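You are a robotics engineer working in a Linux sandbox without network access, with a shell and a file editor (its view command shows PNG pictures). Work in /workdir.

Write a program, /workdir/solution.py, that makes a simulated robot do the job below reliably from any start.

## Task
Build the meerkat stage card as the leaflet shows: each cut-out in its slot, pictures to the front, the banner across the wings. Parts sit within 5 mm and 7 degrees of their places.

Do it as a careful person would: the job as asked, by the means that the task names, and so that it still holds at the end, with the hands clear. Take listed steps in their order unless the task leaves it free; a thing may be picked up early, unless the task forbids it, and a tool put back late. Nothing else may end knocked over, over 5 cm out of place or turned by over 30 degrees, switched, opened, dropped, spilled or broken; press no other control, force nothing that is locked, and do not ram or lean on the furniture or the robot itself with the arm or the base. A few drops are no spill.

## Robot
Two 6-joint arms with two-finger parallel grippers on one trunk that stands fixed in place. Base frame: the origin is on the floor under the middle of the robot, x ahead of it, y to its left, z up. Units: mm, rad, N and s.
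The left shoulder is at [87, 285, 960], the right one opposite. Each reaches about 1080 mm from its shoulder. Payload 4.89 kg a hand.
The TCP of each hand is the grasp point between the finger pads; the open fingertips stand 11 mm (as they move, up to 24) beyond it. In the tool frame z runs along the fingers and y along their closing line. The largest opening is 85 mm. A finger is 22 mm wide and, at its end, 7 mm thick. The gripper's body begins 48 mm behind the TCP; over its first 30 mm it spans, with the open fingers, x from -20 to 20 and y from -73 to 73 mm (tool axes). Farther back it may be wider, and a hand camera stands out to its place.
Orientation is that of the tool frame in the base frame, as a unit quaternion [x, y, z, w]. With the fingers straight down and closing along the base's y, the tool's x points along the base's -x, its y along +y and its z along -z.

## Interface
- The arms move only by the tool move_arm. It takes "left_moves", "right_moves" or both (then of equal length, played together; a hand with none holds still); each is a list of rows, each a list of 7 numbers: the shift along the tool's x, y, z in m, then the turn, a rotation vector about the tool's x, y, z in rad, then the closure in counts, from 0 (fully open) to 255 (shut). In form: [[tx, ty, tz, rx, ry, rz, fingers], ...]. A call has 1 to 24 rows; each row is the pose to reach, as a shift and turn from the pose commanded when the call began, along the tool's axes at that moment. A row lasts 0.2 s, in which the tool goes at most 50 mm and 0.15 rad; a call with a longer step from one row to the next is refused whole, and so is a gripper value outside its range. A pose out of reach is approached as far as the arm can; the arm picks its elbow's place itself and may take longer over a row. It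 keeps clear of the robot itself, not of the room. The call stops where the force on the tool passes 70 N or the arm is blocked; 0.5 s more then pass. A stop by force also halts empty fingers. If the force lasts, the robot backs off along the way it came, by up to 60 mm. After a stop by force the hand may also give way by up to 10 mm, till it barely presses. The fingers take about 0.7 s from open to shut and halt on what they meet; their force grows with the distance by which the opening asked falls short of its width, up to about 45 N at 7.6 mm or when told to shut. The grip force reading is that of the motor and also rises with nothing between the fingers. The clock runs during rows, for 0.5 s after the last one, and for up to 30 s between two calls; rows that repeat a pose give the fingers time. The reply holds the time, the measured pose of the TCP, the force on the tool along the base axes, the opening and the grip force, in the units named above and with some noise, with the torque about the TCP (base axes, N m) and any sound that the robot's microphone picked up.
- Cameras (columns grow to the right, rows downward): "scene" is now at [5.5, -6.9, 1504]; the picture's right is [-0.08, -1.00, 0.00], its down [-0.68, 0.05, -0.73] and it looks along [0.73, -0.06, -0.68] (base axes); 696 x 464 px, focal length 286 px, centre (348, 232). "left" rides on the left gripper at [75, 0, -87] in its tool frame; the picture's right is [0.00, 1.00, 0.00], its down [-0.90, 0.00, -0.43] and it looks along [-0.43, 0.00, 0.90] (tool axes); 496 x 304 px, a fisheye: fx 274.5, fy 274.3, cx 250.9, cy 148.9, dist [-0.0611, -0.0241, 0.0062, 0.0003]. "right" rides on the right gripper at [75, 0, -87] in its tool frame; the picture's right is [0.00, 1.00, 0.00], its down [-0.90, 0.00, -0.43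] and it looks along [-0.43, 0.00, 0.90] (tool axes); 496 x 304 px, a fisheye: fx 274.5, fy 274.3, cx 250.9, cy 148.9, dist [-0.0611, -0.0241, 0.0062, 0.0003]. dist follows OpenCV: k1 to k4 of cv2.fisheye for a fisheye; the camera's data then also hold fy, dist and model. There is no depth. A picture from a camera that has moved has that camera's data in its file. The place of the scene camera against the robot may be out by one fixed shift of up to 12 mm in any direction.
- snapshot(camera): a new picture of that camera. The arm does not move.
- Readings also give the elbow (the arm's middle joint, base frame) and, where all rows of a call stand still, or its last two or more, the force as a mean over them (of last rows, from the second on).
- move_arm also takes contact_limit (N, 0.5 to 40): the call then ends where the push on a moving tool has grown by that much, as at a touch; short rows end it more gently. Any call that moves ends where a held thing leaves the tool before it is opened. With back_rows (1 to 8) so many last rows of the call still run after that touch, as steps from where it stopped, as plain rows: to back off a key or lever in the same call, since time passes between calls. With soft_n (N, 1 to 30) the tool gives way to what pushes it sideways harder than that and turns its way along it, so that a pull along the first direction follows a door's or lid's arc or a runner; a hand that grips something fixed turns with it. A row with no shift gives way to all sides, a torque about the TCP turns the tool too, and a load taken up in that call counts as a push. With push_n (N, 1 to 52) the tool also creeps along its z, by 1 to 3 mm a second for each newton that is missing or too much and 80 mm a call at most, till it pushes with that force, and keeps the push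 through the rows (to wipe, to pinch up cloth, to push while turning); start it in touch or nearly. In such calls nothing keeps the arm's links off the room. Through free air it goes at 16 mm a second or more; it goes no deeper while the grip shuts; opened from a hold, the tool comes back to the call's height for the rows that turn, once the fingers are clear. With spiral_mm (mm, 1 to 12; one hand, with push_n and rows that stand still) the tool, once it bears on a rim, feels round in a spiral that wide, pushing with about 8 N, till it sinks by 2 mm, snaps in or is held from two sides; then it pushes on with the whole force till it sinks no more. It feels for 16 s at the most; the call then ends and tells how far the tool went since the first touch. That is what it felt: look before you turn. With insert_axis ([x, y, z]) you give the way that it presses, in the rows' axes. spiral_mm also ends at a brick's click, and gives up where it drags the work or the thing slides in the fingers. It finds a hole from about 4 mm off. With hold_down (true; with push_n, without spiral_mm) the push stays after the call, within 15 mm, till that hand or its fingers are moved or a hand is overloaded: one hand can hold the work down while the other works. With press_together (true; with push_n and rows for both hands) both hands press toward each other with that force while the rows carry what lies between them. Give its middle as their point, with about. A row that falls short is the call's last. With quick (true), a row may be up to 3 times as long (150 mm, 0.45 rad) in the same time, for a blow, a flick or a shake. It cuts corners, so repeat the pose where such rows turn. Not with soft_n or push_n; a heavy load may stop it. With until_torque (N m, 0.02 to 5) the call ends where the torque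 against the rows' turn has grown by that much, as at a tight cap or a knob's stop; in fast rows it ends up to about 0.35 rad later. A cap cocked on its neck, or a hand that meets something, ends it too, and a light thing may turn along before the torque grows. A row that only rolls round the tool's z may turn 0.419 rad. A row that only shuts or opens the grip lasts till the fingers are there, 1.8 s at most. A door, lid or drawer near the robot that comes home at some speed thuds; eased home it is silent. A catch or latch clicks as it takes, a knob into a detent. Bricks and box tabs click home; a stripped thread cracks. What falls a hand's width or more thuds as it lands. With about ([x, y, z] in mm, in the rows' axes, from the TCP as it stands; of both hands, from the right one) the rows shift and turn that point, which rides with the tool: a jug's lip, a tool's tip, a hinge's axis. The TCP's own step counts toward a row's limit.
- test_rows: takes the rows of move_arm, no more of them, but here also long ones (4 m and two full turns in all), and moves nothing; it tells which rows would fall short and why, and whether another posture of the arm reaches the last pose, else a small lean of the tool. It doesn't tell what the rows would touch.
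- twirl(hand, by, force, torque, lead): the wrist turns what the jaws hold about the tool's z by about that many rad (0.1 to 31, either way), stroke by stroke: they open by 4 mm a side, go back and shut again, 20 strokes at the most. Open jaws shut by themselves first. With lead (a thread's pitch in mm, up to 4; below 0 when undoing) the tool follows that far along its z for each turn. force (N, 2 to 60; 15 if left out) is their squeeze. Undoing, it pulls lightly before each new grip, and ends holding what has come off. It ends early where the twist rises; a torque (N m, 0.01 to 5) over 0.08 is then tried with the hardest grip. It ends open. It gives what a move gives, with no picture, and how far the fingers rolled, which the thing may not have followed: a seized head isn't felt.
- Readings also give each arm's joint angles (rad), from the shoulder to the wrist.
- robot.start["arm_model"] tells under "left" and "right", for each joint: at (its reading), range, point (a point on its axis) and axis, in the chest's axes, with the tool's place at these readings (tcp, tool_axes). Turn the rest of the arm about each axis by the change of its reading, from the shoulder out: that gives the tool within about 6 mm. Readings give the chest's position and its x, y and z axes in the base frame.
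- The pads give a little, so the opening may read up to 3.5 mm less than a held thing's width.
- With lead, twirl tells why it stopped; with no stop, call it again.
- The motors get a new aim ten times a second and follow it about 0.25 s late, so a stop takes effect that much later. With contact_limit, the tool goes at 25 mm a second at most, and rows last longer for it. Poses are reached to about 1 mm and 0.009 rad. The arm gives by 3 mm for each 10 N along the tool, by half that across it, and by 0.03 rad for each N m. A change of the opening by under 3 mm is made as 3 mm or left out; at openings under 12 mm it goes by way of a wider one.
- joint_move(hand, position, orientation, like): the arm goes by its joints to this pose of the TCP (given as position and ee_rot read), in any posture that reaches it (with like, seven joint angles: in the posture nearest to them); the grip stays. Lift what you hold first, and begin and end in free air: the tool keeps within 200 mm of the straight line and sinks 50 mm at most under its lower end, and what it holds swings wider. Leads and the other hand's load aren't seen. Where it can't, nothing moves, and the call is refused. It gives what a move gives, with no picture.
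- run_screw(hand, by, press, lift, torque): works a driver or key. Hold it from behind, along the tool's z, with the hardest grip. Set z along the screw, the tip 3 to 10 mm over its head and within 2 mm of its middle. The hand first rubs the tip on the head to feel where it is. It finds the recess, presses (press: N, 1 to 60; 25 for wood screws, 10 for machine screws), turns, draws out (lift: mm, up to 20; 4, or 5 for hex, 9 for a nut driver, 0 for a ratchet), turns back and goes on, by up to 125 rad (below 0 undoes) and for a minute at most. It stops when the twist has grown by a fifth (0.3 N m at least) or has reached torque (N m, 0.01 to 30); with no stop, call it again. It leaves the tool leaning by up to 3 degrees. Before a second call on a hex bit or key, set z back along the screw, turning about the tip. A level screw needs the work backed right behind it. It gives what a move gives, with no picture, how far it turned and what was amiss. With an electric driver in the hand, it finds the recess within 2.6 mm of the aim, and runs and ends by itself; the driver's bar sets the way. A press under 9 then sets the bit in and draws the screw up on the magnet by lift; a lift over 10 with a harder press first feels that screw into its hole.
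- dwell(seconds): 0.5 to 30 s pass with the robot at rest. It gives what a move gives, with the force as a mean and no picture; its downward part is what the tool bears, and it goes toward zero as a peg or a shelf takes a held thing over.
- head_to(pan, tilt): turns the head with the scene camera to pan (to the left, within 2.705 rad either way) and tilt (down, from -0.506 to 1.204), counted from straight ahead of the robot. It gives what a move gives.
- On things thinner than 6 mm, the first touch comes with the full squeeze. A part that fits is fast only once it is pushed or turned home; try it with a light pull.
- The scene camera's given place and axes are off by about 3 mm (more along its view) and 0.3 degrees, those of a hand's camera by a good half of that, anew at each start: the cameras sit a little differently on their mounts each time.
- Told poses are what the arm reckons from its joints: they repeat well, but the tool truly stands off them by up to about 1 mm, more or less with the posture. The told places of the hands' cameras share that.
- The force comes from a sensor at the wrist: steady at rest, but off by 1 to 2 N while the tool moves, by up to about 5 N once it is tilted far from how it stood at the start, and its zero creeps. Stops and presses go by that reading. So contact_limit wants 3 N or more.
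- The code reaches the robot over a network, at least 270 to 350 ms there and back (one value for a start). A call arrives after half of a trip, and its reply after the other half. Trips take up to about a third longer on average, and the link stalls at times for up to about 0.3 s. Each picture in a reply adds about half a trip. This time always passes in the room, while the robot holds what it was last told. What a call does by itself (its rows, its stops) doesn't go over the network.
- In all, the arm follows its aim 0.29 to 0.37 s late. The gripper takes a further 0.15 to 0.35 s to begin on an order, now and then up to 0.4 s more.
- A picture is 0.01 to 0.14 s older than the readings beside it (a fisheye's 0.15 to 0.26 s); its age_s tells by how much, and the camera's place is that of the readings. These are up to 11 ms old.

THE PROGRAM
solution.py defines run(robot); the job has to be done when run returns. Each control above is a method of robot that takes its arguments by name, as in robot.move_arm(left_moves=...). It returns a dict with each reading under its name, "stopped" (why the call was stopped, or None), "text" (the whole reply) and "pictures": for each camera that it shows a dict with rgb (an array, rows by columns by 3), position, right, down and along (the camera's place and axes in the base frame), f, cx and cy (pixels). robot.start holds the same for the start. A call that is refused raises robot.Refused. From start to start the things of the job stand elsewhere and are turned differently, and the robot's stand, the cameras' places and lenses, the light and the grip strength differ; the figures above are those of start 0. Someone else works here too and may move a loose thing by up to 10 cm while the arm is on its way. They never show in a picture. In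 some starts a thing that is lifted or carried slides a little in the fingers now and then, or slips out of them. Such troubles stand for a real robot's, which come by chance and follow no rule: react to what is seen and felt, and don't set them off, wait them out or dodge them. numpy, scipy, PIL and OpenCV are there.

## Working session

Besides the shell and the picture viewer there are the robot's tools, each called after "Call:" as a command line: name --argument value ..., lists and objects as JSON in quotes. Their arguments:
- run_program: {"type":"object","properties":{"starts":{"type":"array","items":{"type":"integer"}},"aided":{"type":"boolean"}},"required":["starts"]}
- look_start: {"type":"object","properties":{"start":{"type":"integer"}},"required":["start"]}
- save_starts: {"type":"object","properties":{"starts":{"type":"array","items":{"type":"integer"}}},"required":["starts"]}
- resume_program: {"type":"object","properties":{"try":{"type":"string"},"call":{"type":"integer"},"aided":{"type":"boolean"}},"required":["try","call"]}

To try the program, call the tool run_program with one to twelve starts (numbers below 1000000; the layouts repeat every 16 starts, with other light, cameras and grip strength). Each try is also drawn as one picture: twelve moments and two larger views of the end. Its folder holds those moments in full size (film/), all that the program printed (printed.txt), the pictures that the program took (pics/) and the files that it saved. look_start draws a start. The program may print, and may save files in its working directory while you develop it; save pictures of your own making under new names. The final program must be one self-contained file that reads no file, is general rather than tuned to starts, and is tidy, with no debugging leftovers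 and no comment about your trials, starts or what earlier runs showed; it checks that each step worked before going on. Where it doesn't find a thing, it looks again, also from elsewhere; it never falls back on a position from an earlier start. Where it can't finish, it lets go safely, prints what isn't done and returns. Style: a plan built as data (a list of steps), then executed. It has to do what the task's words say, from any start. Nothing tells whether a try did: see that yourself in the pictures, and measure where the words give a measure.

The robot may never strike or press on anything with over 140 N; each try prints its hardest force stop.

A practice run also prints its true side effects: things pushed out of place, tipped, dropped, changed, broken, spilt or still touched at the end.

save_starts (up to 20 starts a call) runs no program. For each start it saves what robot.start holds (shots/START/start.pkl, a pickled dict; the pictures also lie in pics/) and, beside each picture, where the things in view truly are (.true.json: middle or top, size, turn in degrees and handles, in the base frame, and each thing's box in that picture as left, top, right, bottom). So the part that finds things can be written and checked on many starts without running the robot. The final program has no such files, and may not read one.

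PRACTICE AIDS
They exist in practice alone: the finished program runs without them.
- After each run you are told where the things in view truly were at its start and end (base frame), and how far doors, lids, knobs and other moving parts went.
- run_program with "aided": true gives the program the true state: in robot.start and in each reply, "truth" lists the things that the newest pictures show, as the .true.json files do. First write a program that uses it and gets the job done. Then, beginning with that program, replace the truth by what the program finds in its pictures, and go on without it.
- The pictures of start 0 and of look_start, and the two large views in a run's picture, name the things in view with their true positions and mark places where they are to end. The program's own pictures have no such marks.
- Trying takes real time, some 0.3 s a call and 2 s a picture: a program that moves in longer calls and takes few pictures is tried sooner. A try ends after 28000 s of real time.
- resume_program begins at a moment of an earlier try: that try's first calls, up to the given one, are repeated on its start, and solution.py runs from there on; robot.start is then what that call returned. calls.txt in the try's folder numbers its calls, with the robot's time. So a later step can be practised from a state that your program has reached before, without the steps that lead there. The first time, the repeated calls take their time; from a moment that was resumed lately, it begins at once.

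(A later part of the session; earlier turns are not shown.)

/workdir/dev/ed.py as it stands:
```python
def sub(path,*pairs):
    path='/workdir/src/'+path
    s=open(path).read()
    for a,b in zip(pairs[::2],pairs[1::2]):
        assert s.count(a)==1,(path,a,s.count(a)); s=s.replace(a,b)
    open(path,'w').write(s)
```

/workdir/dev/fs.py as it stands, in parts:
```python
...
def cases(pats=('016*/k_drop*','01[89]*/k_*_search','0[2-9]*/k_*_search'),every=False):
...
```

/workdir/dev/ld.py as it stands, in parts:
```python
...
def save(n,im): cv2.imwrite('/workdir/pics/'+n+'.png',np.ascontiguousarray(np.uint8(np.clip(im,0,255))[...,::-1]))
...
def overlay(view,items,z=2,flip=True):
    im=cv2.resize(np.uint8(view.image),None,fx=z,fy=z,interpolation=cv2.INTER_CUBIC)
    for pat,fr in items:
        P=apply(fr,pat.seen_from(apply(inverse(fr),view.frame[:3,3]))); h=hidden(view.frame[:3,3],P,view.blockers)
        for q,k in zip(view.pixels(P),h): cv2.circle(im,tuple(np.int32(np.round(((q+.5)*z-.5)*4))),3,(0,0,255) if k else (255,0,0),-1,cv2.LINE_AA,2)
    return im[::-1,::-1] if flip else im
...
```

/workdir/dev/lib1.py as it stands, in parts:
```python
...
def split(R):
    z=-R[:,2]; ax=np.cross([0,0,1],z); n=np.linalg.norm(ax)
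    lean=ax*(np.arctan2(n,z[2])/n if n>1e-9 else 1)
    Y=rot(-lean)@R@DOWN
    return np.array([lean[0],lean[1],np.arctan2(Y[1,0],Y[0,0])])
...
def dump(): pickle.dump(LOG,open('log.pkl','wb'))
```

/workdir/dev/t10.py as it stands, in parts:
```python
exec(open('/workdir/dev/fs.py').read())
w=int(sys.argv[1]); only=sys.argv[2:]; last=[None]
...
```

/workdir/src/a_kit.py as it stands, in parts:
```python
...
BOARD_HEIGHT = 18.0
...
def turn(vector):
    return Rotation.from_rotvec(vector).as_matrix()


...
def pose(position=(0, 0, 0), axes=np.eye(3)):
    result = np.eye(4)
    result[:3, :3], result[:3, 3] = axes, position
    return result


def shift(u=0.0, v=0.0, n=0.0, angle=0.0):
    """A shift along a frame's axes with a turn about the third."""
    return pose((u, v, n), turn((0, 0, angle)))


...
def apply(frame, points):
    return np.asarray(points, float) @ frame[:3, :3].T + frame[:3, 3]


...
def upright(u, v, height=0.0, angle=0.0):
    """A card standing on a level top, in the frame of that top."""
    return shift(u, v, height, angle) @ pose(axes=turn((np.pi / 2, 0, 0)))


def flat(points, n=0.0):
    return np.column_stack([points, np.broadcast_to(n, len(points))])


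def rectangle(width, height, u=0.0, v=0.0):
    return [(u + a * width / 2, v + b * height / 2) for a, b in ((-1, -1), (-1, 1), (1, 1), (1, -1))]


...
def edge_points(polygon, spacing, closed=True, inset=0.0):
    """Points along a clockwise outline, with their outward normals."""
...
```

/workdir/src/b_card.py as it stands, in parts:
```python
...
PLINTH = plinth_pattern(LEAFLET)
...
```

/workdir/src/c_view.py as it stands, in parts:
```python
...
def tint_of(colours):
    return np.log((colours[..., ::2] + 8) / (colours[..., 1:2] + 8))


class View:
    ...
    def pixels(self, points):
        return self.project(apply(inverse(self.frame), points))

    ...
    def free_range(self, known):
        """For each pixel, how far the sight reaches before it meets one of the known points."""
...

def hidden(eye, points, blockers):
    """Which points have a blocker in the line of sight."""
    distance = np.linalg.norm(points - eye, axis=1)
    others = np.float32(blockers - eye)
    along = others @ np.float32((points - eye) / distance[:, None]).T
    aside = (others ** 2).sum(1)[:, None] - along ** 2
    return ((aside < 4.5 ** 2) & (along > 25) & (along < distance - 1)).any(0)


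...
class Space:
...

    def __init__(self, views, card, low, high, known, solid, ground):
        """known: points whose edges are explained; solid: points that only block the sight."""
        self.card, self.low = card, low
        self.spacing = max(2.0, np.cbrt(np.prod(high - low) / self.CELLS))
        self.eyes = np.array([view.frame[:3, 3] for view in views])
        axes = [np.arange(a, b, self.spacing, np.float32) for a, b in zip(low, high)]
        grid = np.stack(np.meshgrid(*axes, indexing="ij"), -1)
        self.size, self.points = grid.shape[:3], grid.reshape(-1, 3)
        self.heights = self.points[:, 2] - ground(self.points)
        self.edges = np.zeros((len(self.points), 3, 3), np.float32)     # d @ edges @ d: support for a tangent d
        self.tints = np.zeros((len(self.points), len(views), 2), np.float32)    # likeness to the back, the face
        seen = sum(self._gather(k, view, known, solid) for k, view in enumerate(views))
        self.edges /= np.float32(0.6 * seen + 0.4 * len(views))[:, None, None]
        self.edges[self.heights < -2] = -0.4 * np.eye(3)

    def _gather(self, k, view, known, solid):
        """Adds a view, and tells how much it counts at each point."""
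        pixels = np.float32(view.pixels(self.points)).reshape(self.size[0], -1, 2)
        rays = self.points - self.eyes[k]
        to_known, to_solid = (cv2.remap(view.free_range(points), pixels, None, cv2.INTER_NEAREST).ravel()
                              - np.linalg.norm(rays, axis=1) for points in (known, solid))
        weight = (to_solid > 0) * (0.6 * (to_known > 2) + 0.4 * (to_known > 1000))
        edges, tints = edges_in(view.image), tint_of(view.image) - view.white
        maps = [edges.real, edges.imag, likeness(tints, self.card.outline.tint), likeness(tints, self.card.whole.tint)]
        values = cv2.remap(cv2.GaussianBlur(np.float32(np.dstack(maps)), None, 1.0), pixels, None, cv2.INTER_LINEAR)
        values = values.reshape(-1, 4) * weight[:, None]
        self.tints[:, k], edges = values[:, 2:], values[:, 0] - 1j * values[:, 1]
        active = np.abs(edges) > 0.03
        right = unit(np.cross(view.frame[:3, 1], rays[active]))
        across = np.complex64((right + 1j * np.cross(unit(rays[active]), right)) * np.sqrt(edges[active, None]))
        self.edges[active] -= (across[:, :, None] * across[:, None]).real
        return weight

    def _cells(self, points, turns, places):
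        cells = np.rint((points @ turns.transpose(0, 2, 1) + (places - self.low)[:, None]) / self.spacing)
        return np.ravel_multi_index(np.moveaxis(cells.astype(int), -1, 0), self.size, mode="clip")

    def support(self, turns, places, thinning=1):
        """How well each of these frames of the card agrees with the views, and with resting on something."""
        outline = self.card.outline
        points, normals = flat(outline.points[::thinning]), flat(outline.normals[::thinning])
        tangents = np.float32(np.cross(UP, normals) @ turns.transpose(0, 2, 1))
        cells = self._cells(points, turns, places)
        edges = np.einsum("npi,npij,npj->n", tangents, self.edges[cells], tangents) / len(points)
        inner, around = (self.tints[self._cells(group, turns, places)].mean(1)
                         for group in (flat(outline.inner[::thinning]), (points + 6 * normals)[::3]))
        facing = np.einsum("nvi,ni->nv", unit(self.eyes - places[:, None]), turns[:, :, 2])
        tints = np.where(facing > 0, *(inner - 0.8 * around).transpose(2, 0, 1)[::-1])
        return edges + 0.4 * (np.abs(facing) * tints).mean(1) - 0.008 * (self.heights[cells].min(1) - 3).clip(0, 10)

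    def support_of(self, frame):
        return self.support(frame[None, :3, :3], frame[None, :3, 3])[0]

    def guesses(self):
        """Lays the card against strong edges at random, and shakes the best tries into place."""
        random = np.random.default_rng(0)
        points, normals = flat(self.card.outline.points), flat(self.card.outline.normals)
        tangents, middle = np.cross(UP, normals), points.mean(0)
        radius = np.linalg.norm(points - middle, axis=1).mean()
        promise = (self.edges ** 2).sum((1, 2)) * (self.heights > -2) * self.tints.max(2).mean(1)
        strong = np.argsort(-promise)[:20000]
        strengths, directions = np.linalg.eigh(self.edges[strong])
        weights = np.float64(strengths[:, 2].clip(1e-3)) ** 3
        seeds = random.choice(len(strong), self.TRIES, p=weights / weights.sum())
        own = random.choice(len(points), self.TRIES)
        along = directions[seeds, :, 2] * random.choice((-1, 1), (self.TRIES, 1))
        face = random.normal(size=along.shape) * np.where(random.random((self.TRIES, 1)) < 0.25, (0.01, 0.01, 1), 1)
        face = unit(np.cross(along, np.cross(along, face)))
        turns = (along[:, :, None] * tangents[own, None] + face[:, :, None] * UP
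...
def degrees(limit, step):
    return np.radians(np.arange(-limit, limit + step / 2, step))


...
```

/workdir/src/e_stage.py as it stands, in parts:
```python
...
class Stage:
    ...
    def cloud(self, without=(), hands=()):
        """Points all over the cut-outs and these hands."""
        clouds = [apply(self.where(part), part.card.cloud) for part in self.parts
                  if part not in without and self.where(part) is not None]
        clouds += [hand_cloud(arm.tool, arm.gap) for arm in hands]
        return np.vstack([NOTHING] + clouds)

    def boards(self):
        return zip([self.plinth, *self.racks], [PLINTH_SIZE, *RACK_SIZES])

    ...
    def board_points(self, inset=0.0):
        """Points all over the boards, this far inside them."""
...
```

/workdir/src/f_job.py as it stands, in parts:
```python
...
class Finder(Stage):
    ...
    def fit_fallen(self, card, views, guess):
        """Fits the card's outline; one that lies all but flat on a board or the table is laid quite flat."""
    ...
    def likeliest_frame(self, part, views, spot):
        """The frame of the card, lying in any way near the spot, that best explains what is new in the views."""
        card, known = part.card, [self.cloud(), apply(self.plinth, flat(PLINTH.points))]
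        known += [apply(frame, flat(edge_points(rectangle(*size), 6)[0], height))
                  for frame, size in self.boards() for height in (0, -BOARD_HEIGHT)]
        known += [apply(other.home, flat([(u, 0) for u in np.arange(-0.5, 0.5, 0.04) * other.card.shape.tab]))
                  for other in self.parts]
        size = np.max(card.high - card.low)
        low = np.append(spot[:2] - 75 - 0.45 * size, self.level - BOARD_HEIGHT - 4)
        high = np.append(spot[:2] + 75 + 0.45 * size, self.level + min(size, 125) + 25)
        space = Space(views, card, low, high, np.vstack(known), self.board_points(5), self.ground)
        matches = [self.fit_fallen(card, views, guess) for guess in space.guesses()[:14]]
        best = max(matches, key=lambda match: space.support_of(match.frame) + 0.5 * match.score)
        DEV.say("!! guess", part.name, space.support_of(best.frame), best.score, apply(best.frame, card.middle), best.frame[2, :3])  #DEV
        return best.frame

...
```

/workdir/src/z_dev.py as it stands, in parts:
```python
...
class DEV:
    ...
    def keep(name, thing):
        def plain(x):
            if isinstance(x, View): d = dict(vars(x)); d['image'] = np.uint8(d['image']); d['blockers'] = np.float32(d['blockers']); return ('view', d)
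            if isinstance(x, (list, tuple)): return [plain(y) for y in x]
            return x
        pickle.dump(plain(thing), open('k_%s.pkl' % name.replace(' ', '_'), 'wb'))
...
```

```bash
cd /workdir && sed -n '/^class Space/,/^def degrees/p' dev/src_bak1/c_view.py; sed -n '/def likeliest_frame/,/def find(self/p' dev/src_bak1/f_job.py; cat dev/ld.py dev/t8.py
```

```text
class Space:
    """The unexplained edges and tints of several views, gathered in a box, to find a card in any pose."""
    SPACING = 2.0
    TRIES = 200000

    def __init__(self, views, card, low, high, known, ground):
        self.card, self.low = card, np.array(low)
        self.eyes = np.array([view.frame[:3, 3] for view in views])
        axes = [np.arange(a, b, self.SPACING, np.float32) for a, b in zip(low, high)]
        grid = np.stack(np.meshgrid(*axes, indexing="ij"), -1)
        self.size, self.points = grid.shape[:3], grid.reshape(-1, 3)
        self.edges = np.zeros((len(self.points), 3, 3), np.float32)     # d @ edges @ d: support for a tangent d
        self.tints = np.zeros((len(self.points), len(views), 2), np.float32)    # likeness to the back, the face
        seen = np.zeros(len(self.points), np.float32)
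        for k, view in enumerate(views):
            edges, tints = edges_in(view.image), tint_of(view.image) - view.white
            maps = np.dstack([edges.real, edges.imag, likeness(tints, card.outline.tint), likeness(tints, card.whole.tint)])
            pixels = np.float32(view.pixels(self.points)).reshape(self.size[0], -1, 2)
            spare = (cv2.remap(view.free_range(known), pixels, None, cv2.INTER_NEAREST).ravel()
                     - np.linalg.norm(self.points - self.eyes[k], axis=1))
            weight = 0.6 * (spare > 2) + 0.4 * (spare > 1000)
            values = cv2.remap(cv2.GaussianBlur(np.float32(maps), None, 1.0), pixels, None, cv2.INTER_LINEAR)
            values = values.reshape(-1, 4) * weight[:, None]
            self.tints[:, k], edges = values[:, 2:], values[:, 0] - 1j * values[:, 1]
            active = np.abs(edges) > 0.03
            rays = unit(self.points[active] - self.eyes[k])
            right = unit(np.cross(view.frame[:3, 1], rays))
            across = np.complex64((right + 1j * np.cross(rays, right)) * np.sqrt(edges[active, None]))
            self.edges[active] -= (across[:, :, None] * across[:, None]).real
            seen += weight
        self.edges /= (0.6 * seen + 0.4 * len(views))[:, None, None]
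        self.edges[self.points[:, 2] < ground(self.points) - 2] = -0.4 * np.eye(3)

    def _at(self, volume, points):
        cells = np.moveaxis(np.rint((points - self.low) / self.SPACING).astype(int), -1, 0)
        return volume[np.ravel_multi_index(cells, self.size, mode="clip")]

    def support(self, turns, places, thinning=1):
        """How well each of these frames of the card agrees with the views."""
        outline, spun = self.card.outline, turns.transpose(0, 2, 1)
        points, normals = flat(outline.points[::thinning]), flat(outline.normals[::thinning])
        tangents = np.float32(np.cross(UP, normals) @ spun)
        edges = np.einsum("npi,npij,npj->n", tangents, self._at(self.edges, points @ spun + places[:, None]), tangents)
        inner, around = (self._at(self.tints, group @ spun + places[:, None]).mean(1)
                         for group in (flat(outline.inner[::thinning]), (points + 6 * normals)[::3]))
        facing = np.einsum("nvi,ni->nv", unit(self.eyes - places[:, None]), turns[:, :, 2])
        tints = np.where(facing > 0, *(inner - 0.8 * around).transpose(2, 0, 1)[::-1])
        return edges / len(points) + 0.4 * (np.abs(facing) * tints).mean(1)

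    def guesses(self):
        """Lays the card against strong edges at random, and shakes the best tries into place."""
        random = np.random.default_rng(0)
        points, normals = flat(self.card.outline.points), flat(self.card.outline.normals)
        tinted = self.tints.max(2).mean(1)
        strong = np.argsort(-((self.edges ** 2).sum((1, 2)) * (self.edges.trace(0, 1, 2) > -0.1) * tinted))[:20000]
        strengths, directions = np.linalg.eigh(self.edges[strong])
        weights = np.float64(strengths[:, 2].clip(1e-3)) ** 3
        seeds = random.choice(len(strong), self.TRIES, p=weights / weights.sum())
        own = random.choice(len(points), self.TRIES)
        along = directions[seeds, :, 2] * random.choice((-1, 1), (self.TRIES, 1))
        face = unit(np.cross(along, random.normal(size=along.shape)))
        turns = (along[:, :, None] * np.cross(UP, normals)[own, None] + face[:, :, None] * UP
                 + np.cross(along, face)[:, :, None] * normals[own, None])
        places = self.points[strong[seeds]] - np.einsum("nij,nj->ni", turns, points[own])
        scores = np.hstack([self.support(*batch, 4) for batch in zip(np.split(turns, 40), np.split(places, 40))])
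        middle = points.mean(0)
        radius = np.linalg.norm(points - middle, axis=1).mean()
        for count, size in zip(np.geomspace(2000, 16, 40).astype(int), np.geomspace(3, 0.4, 40)):
            order = np.argsort(-scores)
            kinds = np.round(np.hstack([(places + turns @ middle) / 12, 1.5 * turns[:, :, 1], 1.5 * turns[:, :, 2]]))
            best = order[np.sort(np.unique(kinds[order[:4000]], axis=0, return_index=True)[1])[:count]].repeat(8)
            noise = random.normal(0, size, (len(best), 6)) * (np.arange(len(best)) % 8 > 0)[:, None]
            middles = places[best] + turns[best] @ middle + 0.7 * noise[:, 3:]
            turns = turn(noise[:, :3] / radius) @ turns[best]
            places = middles - turns @ middle
            scores = self.support(turns, places, 2)
            best = scores.reshape(-1, 8).argmax(1) + np.arange(0, len(scores), 8)
            turns, places, scores = turns[best], places[best], scores[best]
        return [pose(place, axes) @ flip for place, axes in zip(places, turns) for flip in (np.eye(4), TURNED_OVER)]


def degrees(limit, step):
import sys,pickle,json,time,glob
sys.path.insert(0,'/workdir/dev')
exec(''.join(open(f).read() for f in sorted(glob.glob('/workdir/src/*.py'))))
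np.set_printoptions(precision=2,suppress=True,linewidth=200)
def save(n,im): cv2.imwrite('/workdir/pics/'+n+'.png',np.ascontiguousarray(np.uint8(np.clip(im,0,255))[...,::-1]))
def loadpic(f):
    p=json.load(open(f[:-3]+'json')); p['rgb']=cv2.imread(f)[...,::-1].copy(); return p
def overlay(view,items,z=2,flip=True):
    im=cv2.resize(np.uint8(view.image),None,fx=z,fy=z,interpolation=cv2.INTER_CUBIC)
    for pat,fr in items:
        P=apply(fr,pat.seen_from(apply(inverse(fr),view.frame[:3,3]))); h=hidden(view.frame[:3,3],P,view.blockers)
        for q,k in zip(view.pixels(P),h): cv2.circle(im,tuple(np.int32(np.round(((q+.5)*z-.5)*4))),3,(0,0,255) if k else (255,0,0),-1,cv2.LINE_AA,2)
    return im[::-1,::-1] if flip else im
def diff(a,b):
    d=inverse(a)@b; return np.r_[d[:3,3],turn_of(d)*1000]
def kept(run,name):
    def un(x):
        if isinstance(x,tuple) and x[0]=='view':
            v=View.__new__(View); v.__dict__.update(x[1]); v.image=np.float32(v.image); return v
        if isinstance(x,list): return [un(y) for y in x]
        return x
    return un(pickle.load(open(glob.glob('/workdir/runs/%s/k_%s.pkl'%(run,name))[0],'rb')))
exec(open('/workdir/dev/ld.py').read())
ims=[]; out={}; exec([l for l in open('dev/dry.py') if l.startswith('NOM')][0])
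class RB: start=pickle.load(open('/workdir/shots/0/start.pkl','rb'))
S=Stage(RB)
for f in sorted(glob.glob('runs/016*/k_drop*.pkl')):
    run=f.split('/')[1]; views,k,lost,pl,racks,parts,tr=kept(run,f.split('/k_')[1][:-4])
    name=parts[k][0]; card=CARDS[name]; t=time.time()
    known=np.vstack([apply(fr,CARDS[n].cloud) for n,fr,su in parts if fr is not None]+[apply(pl,flat(PLINTH.points))]+[apply(r,flat(p.points,h)) for r,p in zip([pl,*racks],[BARE_PLINTH,*RACKS]) for h in (0,-18)])
    known=np.vstack([known]+[apply(pose((x+pl[0,3]-820,y+pl[1,3],758)),[(0,d,0) for d in np.arange(-SHAPES[n].tab/2,SHAPES[n].tab/2+1,3)]) for n,L in NOM.items() for x,y in L])
    R=75+np.abs(card.contour).max()*0.7
    c=lost[:3,3]; S.plinth,S.racks,S.level=pl,racks,pl[2,3]; sp=Space(views,card,(c[0]-R,c[1]-R,pl[2,3]-22),(c[0]+R,c[1]+R,pl[2,3]+np.ptp(card.contour[:,1])+25),known,S.ground); t1=time.time()
    g=sp.guesses(); t2=time.time()
    cl=np.vstack([apply(fr,CARDS[n].cloud) for n,fr,su in parts if fr is not None])
    G=np.array(g); sup=sp.support(G[:,:3,:3],G[:,:3,3]); order=np.argsort(-sup)[:14]
    ms=[fit(views,card.outline,G[i],(3,3,3,80,80,80),(3,2,1.5),blockers=cl)[0] for i in order]
    F=np.array([m.frame for m in ms]); sup=sp.support(F[:,:3,:3],F[:,:3,3]); sc=np.array([m.score for m in ms])
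    truth=[x for x in (tr or []) if name.split()[-1] in x.get('name','')]
    o=np.argsort(-(sup+0.5*sc)); m=ms[o[0]]; mids=np.array([apply(x.frame,card.box[0][0]) for x in ms])
    far=[i for i in o if np.linalg.norm(mids[i]-mids[o[0]])>8][:1]
    print(run[9:],name,' | '.join('%.2f %.2f %s'%(sup[i],sc[i],mids[i].round().astype(int)) for i in [o[0]]+far),'lost',c.round().astype(int),'t %.0f'%(time.time()-t))
    out[f]=m.frame
    row=[]
    for v in (views[0],views[3]):
        im=overlay(v,[(card.outline,m.frame)],1.5,flip=False); q=np.int32(np.clip(v.pixels(apply(m.frame,card.box[0][0]))*1.5,(100,100),(644,356)))
        row.append(im[q[1]-100:q[1]+100,q[0]-100:q[0]+100][::-1,::-1])
    ims.append(np.hstack(row))
while len(ims)%4: ims.append(ims[0]*0)
save('a',np.vstack([np.hstack(ims[i:i+4]) for i in range(0,len(ims),4)]))
pickle.dump(out,open('dev/drops.pkl','wb'))
```

```bash
cd /workdir && cat > dev/t11.py <<'E'
exec(open('/workdir/dev/fs.py').read())
old=pickle.load(open('/workdir/dev/drops.pkl','rb'))
w=int(sys.argv[1]); MISS=['016_24_02','016_24_08','016_25_04','016_25_10','016_29_00','019_57_072','016_30_04','019_58_409']
_S=Space; keep=[]
class Space(_S):
    def __init__(s,*a): _S.__init__(s,*a); keep[:]=[s]
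_rng=np.random.default_rng
last=[None]; DEV.say=staticmethod(lambda *a: last.__setitem__(0,a))
for tag,b,part,views,spot,t in cases():
    if tag not in MISS[w::2]: continue
    if np.linalg.norm(spot-t['centre'][:2])>100: spot=(spot+2*np.array(t['centre'][:2]))/3
    s=''
    for seed in range(1,4):
        np.random.default_rng=lambda x:_rng(seed)
        fr=b.likeliest_frame(part,views,spot); a=last[0]
        s+=' e%.0f(%.2f %.2f)'%(np.linalg.norm(apply(fr,part.card.middle)-t['centre']),a[2],a[3])
    k=[f for f in old if 'start'+tag[4:6] in f.replace('_','') and f.endswith(tag[-2:]+'.pkl')] if tag.startswith('016') else []
    if k:
        o=old[k[0]]; m=b.fit_fallen(part.card,views,o); s+=' | old e%.0f sup %.2f fit %.2f sup %.2f'%(np.linalg.norm(apply(o,part.card.middle)-t['centre']),keep[0].support_of(o),m.score,keep[0].support_of(m.frame))
    print(tag,part.name,'off',np.round(t['centre'][:2]-spot),'sp %.1f'%keep[0].spacing,s,flush=True)
E
ls runs | grep 016; (python3 dev/t11.py 0 > /tmp/a0 2>&1 & python3 dev/t11.py 1 > /tmp/a1 2>&1; wait); cat /tmp/a0 /tmp/a1
```

```text
016_start24
016_start25
016_start27
016_start29
016_start30
016_start37
016_24_02 high dune off [ -2. -38.] sp 2.0  e79(0.27 0.47) e66(0.26 0.51) e57(0.25 0.54) | old e3 sup 0.27 fit 0.58 sup 0.20
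016_25_04 termite mound off [-1. 38.] sp 2.0  e163(0.25 0.44) e159(0.17 0.50) e93(0.23 0.39) | old e146 sup 0.05 fit 0.50 sup 0.05
016_29_00 sky off [-29.  15.] sp 2.5  e54(0.29 0.34) e54(0.29 0.34) e54(0.29 0.33) | old e272 sup 0.20 fit 0.27 sup 0.20
016_30_04 termite mound off [-6. 90.] sp 2.0  e230(0.35 0.30) e229(0.38 0.25) e229(0.35 0.30) | old e3 sup 0.33 fit 0.80 sup 0.33
016_24_08 standing meerkat off [19. 31.] sp 2.0  e163(0.25 0.50) e45(0.24 0.46) e2(0.26 0.68) | old e2 sup 0.26 fit 0.67 sup 0.26
016_25_10 aloe off [15. 42.] sp 2.0  e2(0.24 0.70) e94(0.24 0.44) e60(0.23 0.43) | old e8 sup 0.13 fit 0.55 sup 0.12
019_57_072 sky off [-8. 44.] sp 2.5  e264(0.22 0.40) e259(0.26 0.36) e261(0.26 0.35)
019_58_409 aloe off [ 7. -2.] sp 2.0  e44(0.21 0.52) e45(0.22 0.54) e57(0.24 0.53)
```

```bash
cd /workdir && for d in runs/0*; do f=$d/dev.txt; [ -f $f ] || f=$d/printed.txt; python3 - "$f" <<'E'
import sys,re
L=open(sys.argv[1]).read().split('\n'); out=[]; cur=None; n=0; k0=0
for i,l in enumerate(L):
    if '== take' in l: cur=l; n+=1; k0=i
    if 'slipped out' in l and 'TROUBLE' in l:
        if any('sabotage' in x for x in L[i-4:i]): continue
        mv=[x for x in L[k0:i] if ' mv ' in x]
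        out.append('%s take#%d mv%d %s'%(l.split('the ')[1][:8],n,len(mv),re.search(r'\[(.*?)\]',mv[-1])[1] if mv else ''))
if n: print(sys.argv[1].split('/')[1],'takes',n,out)
E
done
```

```text
012_start0 takes 8 []
012_start9 takes 9 ['sun slip take#2 mv5 909.8 249.  897.7']
014_start13 takes 7 []
014_start4 takes 7 []
015_start0 takes 11 []
015_start4 takes 21 []
015_start6 takes 11 ['high dun take#3 mv6  804.4 -363.7  853.8', 'low dune take#4 mv7  843.1 -128.5  859.1']
016_start24 takes 16 ['aloe sli take#11 mv5 805.8 213.6 821.9']
016_start25 takes 16 []
016_start27 takes 3 []
016_start29 takes 15 ['wing sli take#14 mv5 909.6 283.9 911.5']
016_start30 takes 9 []
016_start37 takes 6 ['low dune take#4 mv6 749.  258.2 830.7']
017_start40 takes 16 []
017_start41 takes 16 []
017_start43 takes 16 []
017_start45 takes 16 []
018_start48 takes 19 ['wing sli take#16 mv6  860.7 -350.7  913.5', 'wing sli take#17 mv5  859.9 -350.8  912.4']
018_start52 takes 19 []
018_start54 takes 21 ['wing sli take#18 mv7  806.2 -276.8  912.9', 'wing sli take#19 mv6  774.1 -439.4  832.6']
019_start56 takes 26 []
019_start57 takes 1 ['sky slip take#1 mv7 955.6 114.2 909. ']
019_start58 takes 18 []
019_start61 takes 9 []Traceback (most recent call last):
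  File "<stdin>", line 2, in <module>
FileNotFoundError: [Errno 2] No such file or directory: 'runs/002_start1/printed.txt'
```

```bash
cd /workdir && cat > dev/v1.py <<'E'
exec(open('/workdir/dev/fs.py').read())
want=sys.argv[1:]; rows=[]
for tag,b,part,views,spot,t in cases():
    if tag not in want: continue
    row=[]; H=110 if part.name!='sky' else 150
    for v in views[:6]:
        q=np.int32(np.clip(v.pixels(np.array(t['centre'],float)),(H,H),(496-H,304-H)))
        row.append(cv2.resize(np.uint8(v.image[q[1]-H:q[1]+H,q[0]-H:q[0]+H])[::-1,::-1],(280,280),interpolation=cv2.INTER_CUBIC))
    while len(row)<6: row.append(row[0]*0)
    rows.append(np.hstack(row)); print(tag,{k:v for k,v in t.items() if k!='box'})
save('a',np.vstack(rows))
E
python3 dev/v1.py 016_29_00 019_57_072 016_25_04 019_58_409 016_24_02
```

```text
016_24_02 {'name': 'high dune cut-out', 'centre': [809.0, -309.0, 791.0], 'size': [90.0, 3.0, 66.0], 'yaw': -90.0, 'tilt': 0, 'foot_top_z': [758.0, 824.0]}
016_25_04 {'name': 'termite mound cut-out', 'centre': [860.0, 141.0, 780.0], 'size': [43.0, 3.0, 74.0], 'yaw': -90.0, 'tilt': 4, 'foot_top_z': [742.0, 818.0]}
016_29_00 {'name': 'sky panel', 'centre': [934.0, 205.0, 813.0], 'size': [190.0, 3.0, 126.0], 'yaw': -95.0, 'tilt': 29, 'foot_top_z': [758.0, 869.0]}
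019_57_072 {'name': 'sky panel', 'centre': [932.0, 225.0, 813.0], 'size': [190.0, 3.0, 126.0], 'yaw': -92.0, 'tilt': 29, 'foot_top_z': [758.0, 869.0]}
019_58_409 {'name': 'aloe cut-out', 'centre': [800.0, 140.0, 741.0], 'size': [37.0, 3.0, 47.0], 'yaw': 85.0, 'tilt': 90, 'foot_top_z': [740.0, 743.0]}
```

View /workdir/pics/a.png

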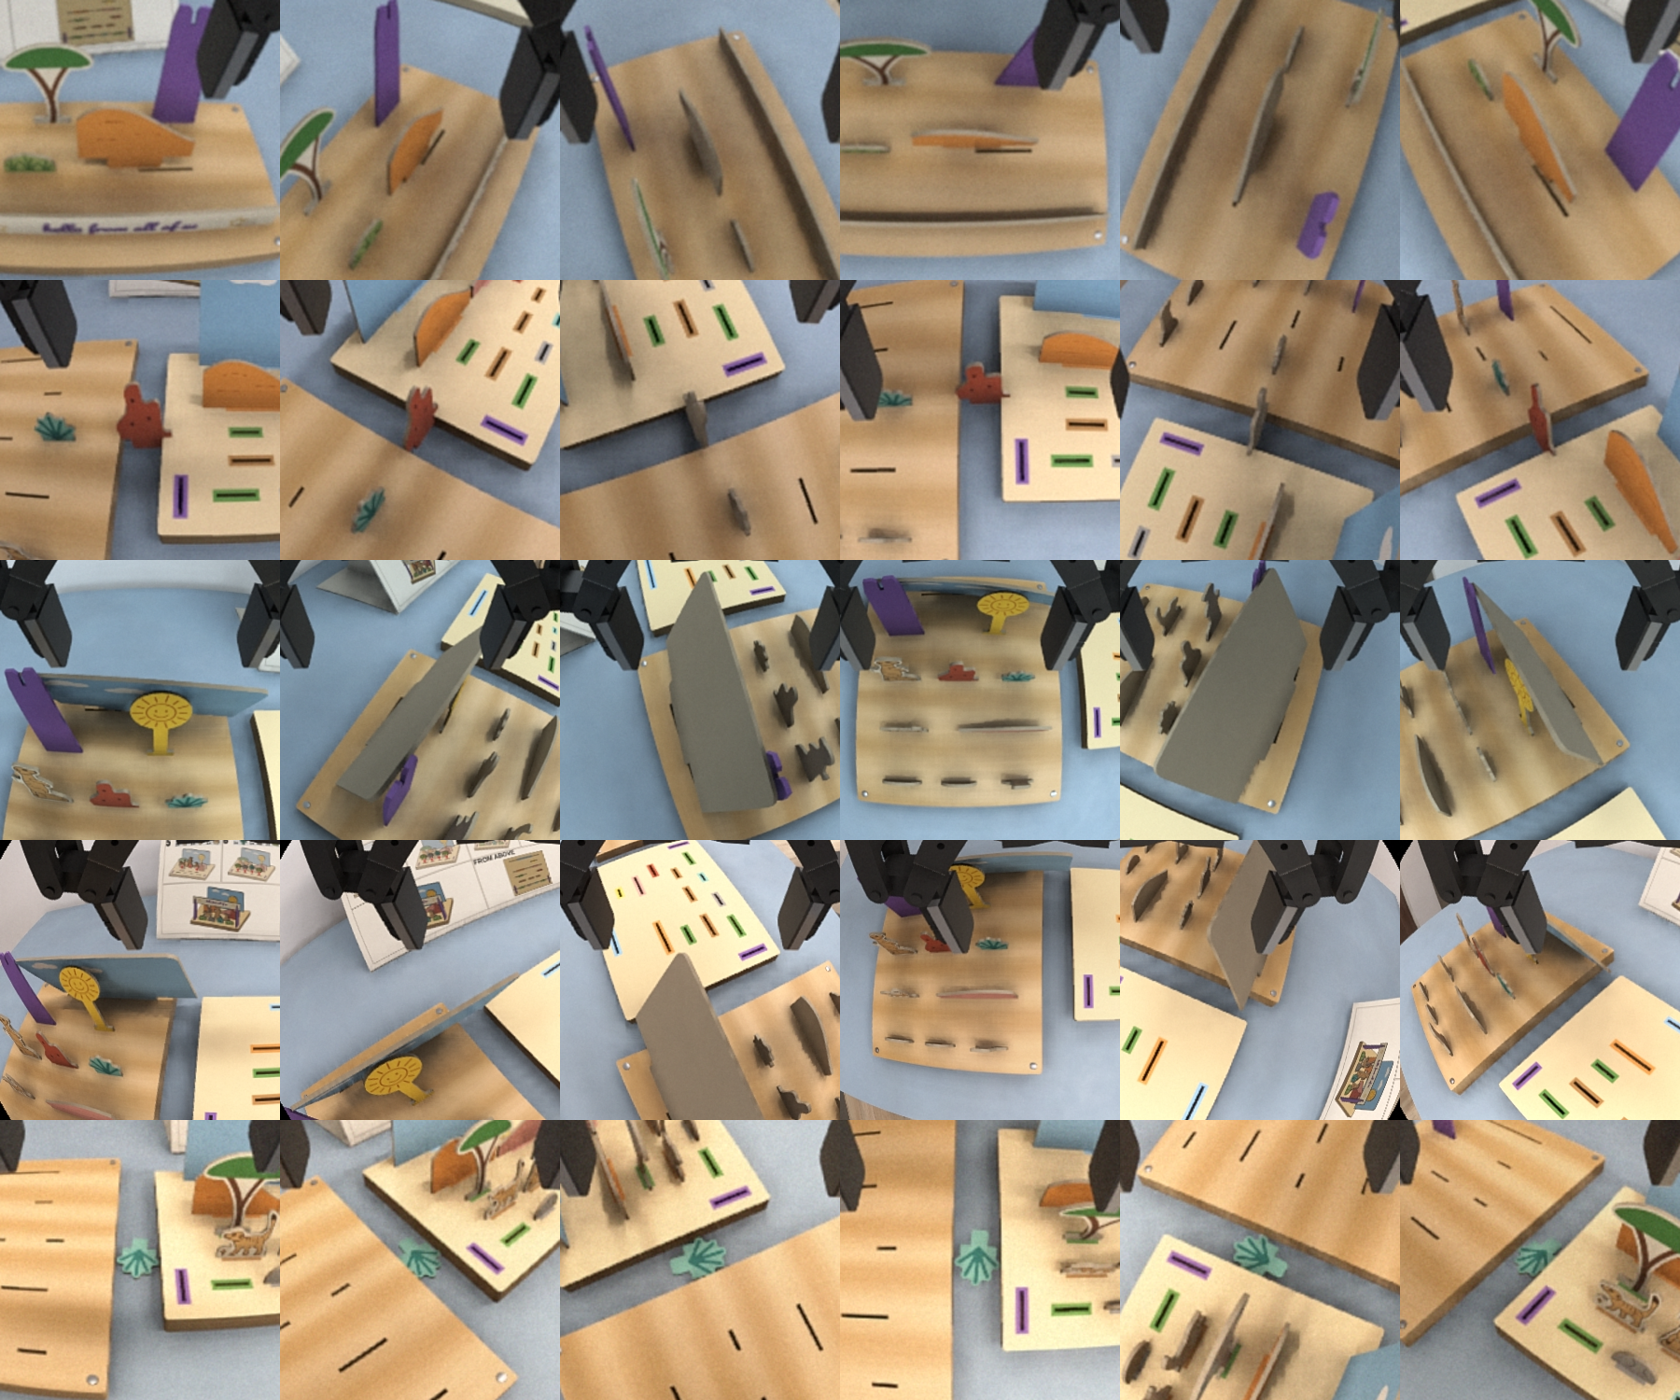

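```bash
cd /workdir && cat > dev/v2.py <<'E'
exec(open('/workdir/dev/fs.py').read())
def strangeness(self, surfaces, free):
    labels = np.zeros(self.image.shape[:2], np.uint8)
    for k, outline in enumerate(surfaces, 1):
        cv2.fillPoly(labels, [np.int32(np.round(self.pixels(outline)))], k)
    image = cv2.GaussianBlur(self.image, None, 0.8)
    colours = np.dstack([tint_of(image) / 0.09, np.log(image.sum(2) + 24) / 0.3])
    labels[~free] = 0
    result = np.zeros(labels.shape, np.float32)
    for k in np.unique(labels[labels > 0]):
        own = colours[labels == k]
        result[labels == k] = 1 - 2 * np.exp(-0.5 * ((own - np.median(own, 0)) ** 2).sum(1) / 1.5**2)
    return result
want=sys.argv[1:]; rows=[]
for tag,b,part,views,spot,t in cases():
    if tag not in want: continue
    row=[]; H=110 if part.name!='sky' else 150
    def rim(frame,size,h): return apply(frame,flat(edge_points(rectangle(*size),6)[0],h))
    surf=[rim(shift(*spot[:2],b.level),(400,400),-18)]+[rim(f,s,h) for h in (-18,0) for f,s in b.boards()]
    known=np.vstack([b.cloud(), apply(b.plinth, flat(PLINTH.points))])
    for v in views[:6]:
        q=np.int32(np.clip(v.pixels(np.array(t['centre'],float)),(H,H),(496-H,304-H)))
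        s=strangeness(v,surf,v.free_range(known)>4000)
        im=np.dstack([s*127+128]*3)
        row.append(cv2.resize(np.uint8(im[q[1]-H:q[1]+H,q[0]-H:q[0]+H])[::-1,::-1],(200,200),interpolation=cv2.INTER_AREA))
    while len(row)<6: row.append(row[0]*0)
    rows.append(np.hstack(row))
save('a',np.vstack(rows))
E
python3 dev/v2.py 016_29_00 019_57_072 016_25_04 019_58_409 016_24_02 016_24_08
```

```text
(no output)
```

View /workdir/pics/a.png

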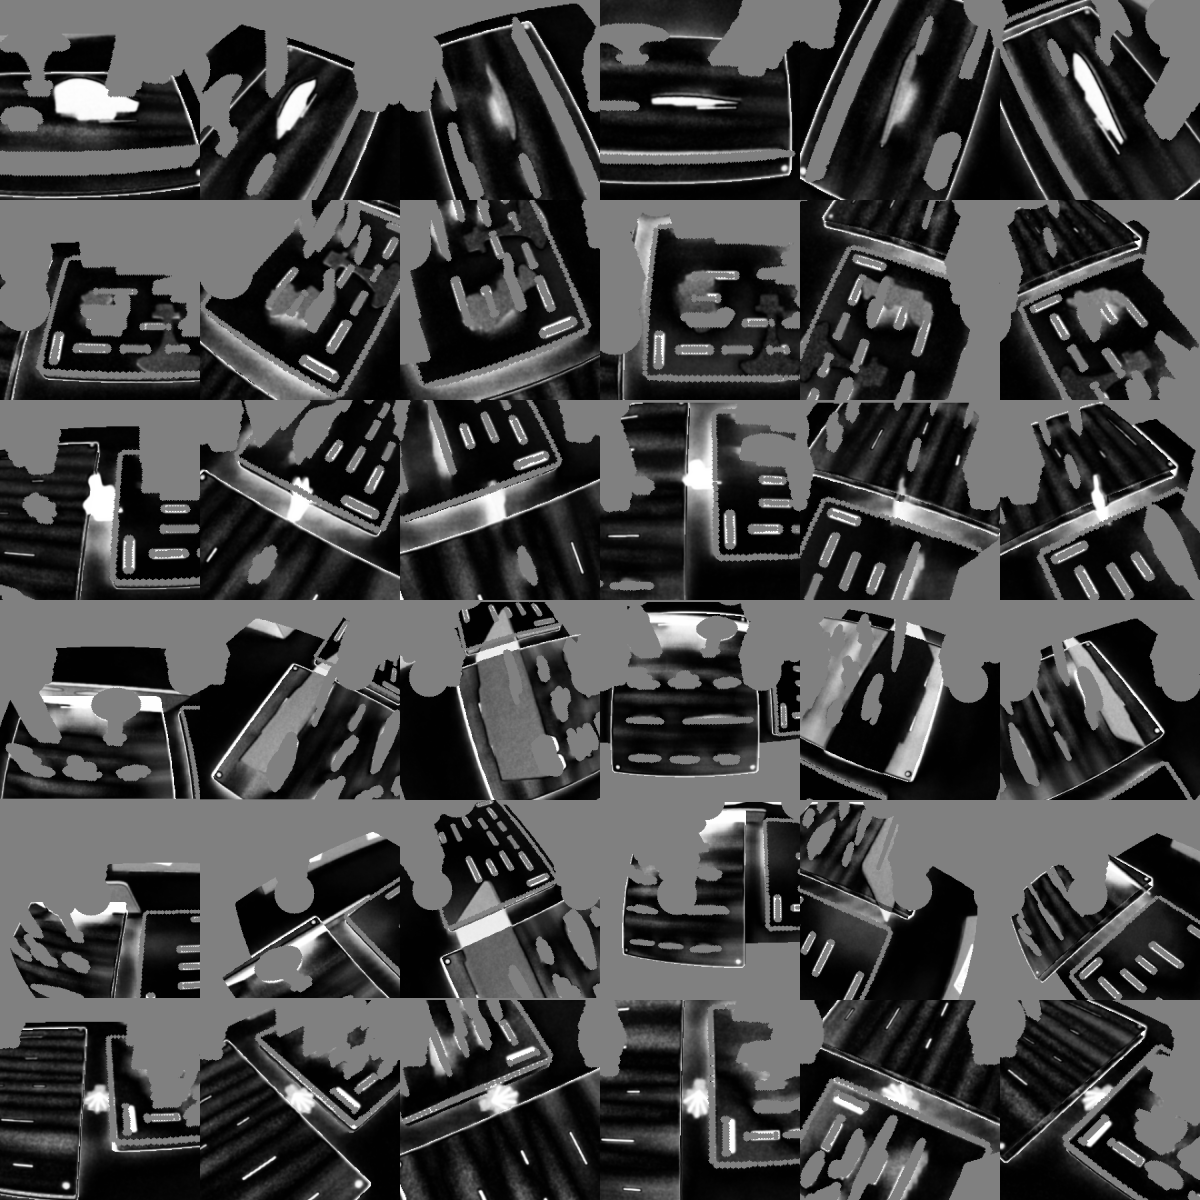

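```bash
cd /workdir && cp -r src dev/src_bak2 && python3 - <<'E'
exec(open('dev/ed.py').read())
sub('c_view.py',
'''def hidden(eye, points, blockers):''',
'''def strangeness(views, surfaces):
    """For the pixels of each view, from -1 to 1: how unlike it is to the surface behind it, given by its outline."""
    labels = np.zeros((len(views), *views[0].image.shape[:2]), np.uint8)
    for (image, view), (label, outline) in product(zip(labels, views), enumerate(surfaces, 1)):
        cv2.fillPoly(image, [np.int32(np.round(view.pixels(outline)))], label)
    images = np.array([cv2.GaussianBlur(view.image, None, 0.8) for view in views])
    colours = np.concatenate([tint_of(images) / 0.09, np.log(images.sum(3, keepdims=True) + 24) / 0.4], 3)
    result = np.zeros(labels.shape, np.float32)
    for label in np.unique(labels[labels > 0]):
        own = colours[labels == label]
        result[labels == label] = 1 - 2 * np.exp(-0.5 * ((own - np.median(own, 0)) ** 2).sum(1))
    return result


def hidden(eye, points, blockers):''',
'''known, solid, ground):
        """known: points whose edges are explained; solid: points that only block the sight."""''',
'''known, solid, surfaces, ground):
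        """known: points whose edges are explained; solid: points that only block the sight."""''',
'''        seen = sum(self._gather(k, view, known, solid) for k, view in enumerate(views))
''','''        self.hull = np.zeros(len(self.points), np.float32)
        strange = strangeness(views, surfaces)
        seen = sum(self._gather(k, view, strange[k], known, solid) for k, view in enumerate(views))
        self.hull /= 0.6 * seen + 0.4 * len(views)
''',
'def _gather(self, k, view, known, solid):','def _gather(self, k, view, strange, known, solid):',
'''        values = cv2.remap(cv2.GaussianBlur(np.float32(np.dstack(maps)), None, 1.0), pixels, None, cv2.INTER_LINEAR)
''','''        values = cv2.remap(cv2.GaussianBlur(np.float32(np.dstack(maps)), None, 1.0), pixels, None, cv2.INTER_LINEAR)
        strange = np.maximum(strange, np.float32(maps[3]) - P[3])
        self.hull += (to_solid > 0) * (to_known > 1000) * cv2.remap(strange, pixels, None, cv2.INTER_LINEAR).ravel()
''',
'''        return edges + 0.4 *''','''        hull = self.hull[self._cells(flat(outline.inner[::thinning]), turns, places)].mean(1) - P[2] * self.hull[self._cells((points + 6 * normals)[::3], turns, places)].mean(1)
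        return edges + P[0] * hull + 0.4 *''',
'''* self.tints.max(2).mean(1)
''','''* self.tints.max(2).mean(1) * np.exp(P[1] * self.hull)
''',
'class Space:','P = [0.3, 2, 0.3, 1.4]\nclass Space:')
sub('f_job.py',
'''        space = Space(views, card, low, high, np.vstack(known), self.board_points(5), self.ground)
''','''        rims = [apply(frame, flat(edge_points(rectangle(*size), 6)[0], height))
                for height in (-BOARD_HEIGHT, 0) for frame, size in self.boards()]
        table = flat(edge_points(rectangle(500, 500, *spot[:2]), 10)[0], self.level - BOARD_HEIGHT)
        space = Space(views, card, low, high, np.vstack(known), self.board_points(5), [table, *rims], self.ground)
''')
E
cat > dev/t10.py <<'E'
exec(open('/workdir/dev/fs.py').read())
w=int(sys.argv[1]); only=[a for a in sys.argv[2:] if '=' not in a]; last=[None]
for a in sys.argv[2:]:
    if '=' in a: exec(a)
DEV.say=staticmethod(lambda *a: last.__setitem__(0,a)); out={}; ok=[]; T=[]
C=[c for c in cases() if not only or any(o in c[0] or o in c[2].name for o in only)]
for tag,b,part,views,spot,t in C[w::2]:
    if np.linalg.norm(spot-t['centre'][:2])>100: spot=(spot+2*np.array(t['centre'][:2]))/3
    t0=time.time(); fr=b.likeliest_frame(part,views,spot); a=last[0]; out[tag]=fr; T.append(time.time()-t0)
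    e=np.linalg.norm(apply(fr,part.card.middle)-t['centre']); tilt=np.degrees(np.arccos(fr[2,1]))
    if e<4 and abs(tilt-t['tilt'])<9: ok.append('%.0f/%.0f%s'%(100*a[2],100*a[3],'f' if abs(fr[2,2])>.9999 else 'F' if abs(fr[2,2])>.99 else ''))
    else: print(tag,part.name[:8],'BAD e%.0f t%.0f(%d)'%(e,tilt,t['tilt']),'%.2f %.2f'%(a[2],a[3]))
print(len(ok),'ok',*ok,'%.0fs'%np.mean(T))
pickle.dump(out,open('/workdir/dev/found%d.pkl'%w,'wb'))
E
cat > dev/tt.sh <<'E'
cd /workdir; export OMP_NUM_THREADS=1 OPENBLAS_NUM_THREADS=1
(python3 dev/t10.py 0 "$@" > /tmp/a0 2>&1 & python3 dev/t10.py 1 "$@" > /tmp/a1 2>&1; wait); cat /tmp/a0 /tmp/a1
E
bash dev/tt.sh
```

```text
016_24_02 high dun BAD e3 t10(0) 0.39 0.56
17 ok 26/68 75/94 57/87F 57/76 72/93f 74/94F 60/75 77/81f 61/86 62/70 65/85f 65/93 62/75 49/77 41/73 74/93 72/91 7s
016_25_10 aloe BAD e94 t83(20) 0.47 0.45
016_29_00 sky BAD e390 t89(29) 0.29 0.05
019_57_072 sky BAD e270 t139(29) 0.34 0.35
15 ok 38/81F 67/85f 34/61 60/81f 37/79F 43/81f 52/76 57/67 65/86f 65/86f 68/90f 54/83 45/82F 73/91 69/91 7s
```

```bash
cd /workdir && cat > dev/t11.py <<'E'
exec(open('/workdir/dev/fs.py').read())
_S=Space; keep=[]
class Space(_S):
    def __init__(s,*a): _S.__init__(s,*a); keep[:]=[s]
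last=[None]; DEV.say=staticmethod(lambda *a: last.__setitem__(0,a)); rows=[]
for tag,b,part,views,spot,t in cases():
    if tag not in sys.argv[1:]: continue
    if np.linalg.norm(spot-t['centre'][:2])>100: spot=(spot+2*np.array(t['centre'][:2]))/3
    fr=b.likeliest_frame(part,views,spot); sp=keep[0]
    best=None
    for d in range(0,360,10) if part.name!='sky' else [t['yaw']]:
        ax=turn((0,0,np.radians(d)))@turn((np.radians(t['tilt']),0,0))@turn((0,0,np.radians(t['yaw']-d)))@upright(0,0)[:3,:3]
        g=pose(t['centre'],ax)@pose(-part.card.middle); m=b.fit_fallen(part.card,views,g)
        if best is None or m.score>best.score: best=m
    print(tag,'found',last[0][2:],'true',sp.support_of(best.frame),best.score,apply(best.frame,part.card.middle)-t['centre'])
    rows.append(np.hstack([overlay(v,[(part.card.outline,best.frame)],1)[:,70:-70] for v in views[:6:1]])[:, :])
save('a',np.vstack([np.vstack([r[:,:r.shape[1]//2],r[:,r.shape[1]//2:]]) for r in rows]))
E
python3 dev/t11.py 016_29_00 019_57_072
```

```text
016_29_00 found (np.float64(0.2949518981505464), np.float64(0.05229644465839151), array([634.3 , -39.11, 762.97]), array([-0.04,  0.02,  1.  ])) true 0.33404205539974613 0.6387539232739486 [ 0.73 -0.29  0.72]
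019_57_072 found (np.float64(0.33651809802474103), np.float64(0.3511412036530596), array([1178.9 ,  116.15,  803.78]), array([-0.11, -0.76, -0.65])) true 0.20555223144181117 0.6182696167563498 [-1.61 -1.05  1.1 ]
```

View /workdir/pics/a.png

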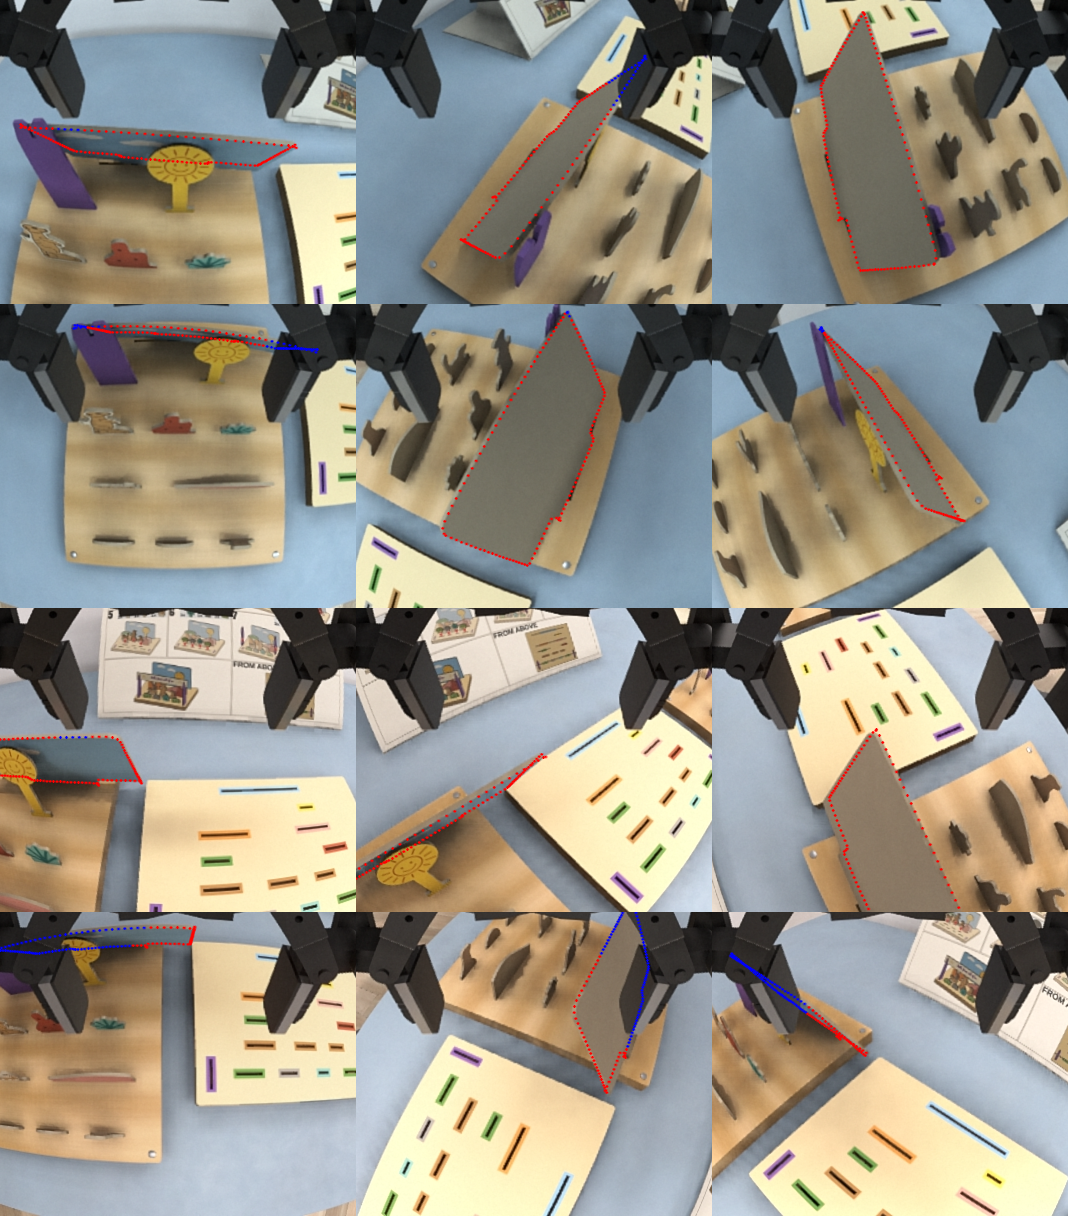

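```bash
cd /workdir && python3 - <<'E'
exec(open('dev/ed.py').read())
sub('c_view.py',
'''        self.edges[self.heights < -2] = -0.4 * np.eye(3)
''','''        self.edges[self.heights < -2] = -0.4 * np.eye(3)
        shell = ((self.points < low + self.spacing / 2) | (self.points >= high - self.spacing)).any(1)
        self.edges[shell], self.tints[shell], self.hull[shell] = -0.1 * np.eye(3), 0, 0
''')
E
bash dev/tt.sh sky 016_25_10 016_24_02;  bash dev/tt.sh sky 016_25_10 016_24_02 "P=[0.3,2,0.3,0.9]"
```

```text
2 ok 40/56 33/63 9s
016_25_10 aloe BAD e95 t84(20) 0.48 0.46
1 ok 21/62 8s
016_24_02 high dun BAD e3 t10(0) 0.40 0.54
1 ok 33/46 8s
016_25_10 aloe BAD e95 t90(20) 0.47 0.44
019_57_072 sky BAD e17 t150(29) 0.22 0.41
0 ok 8s
```

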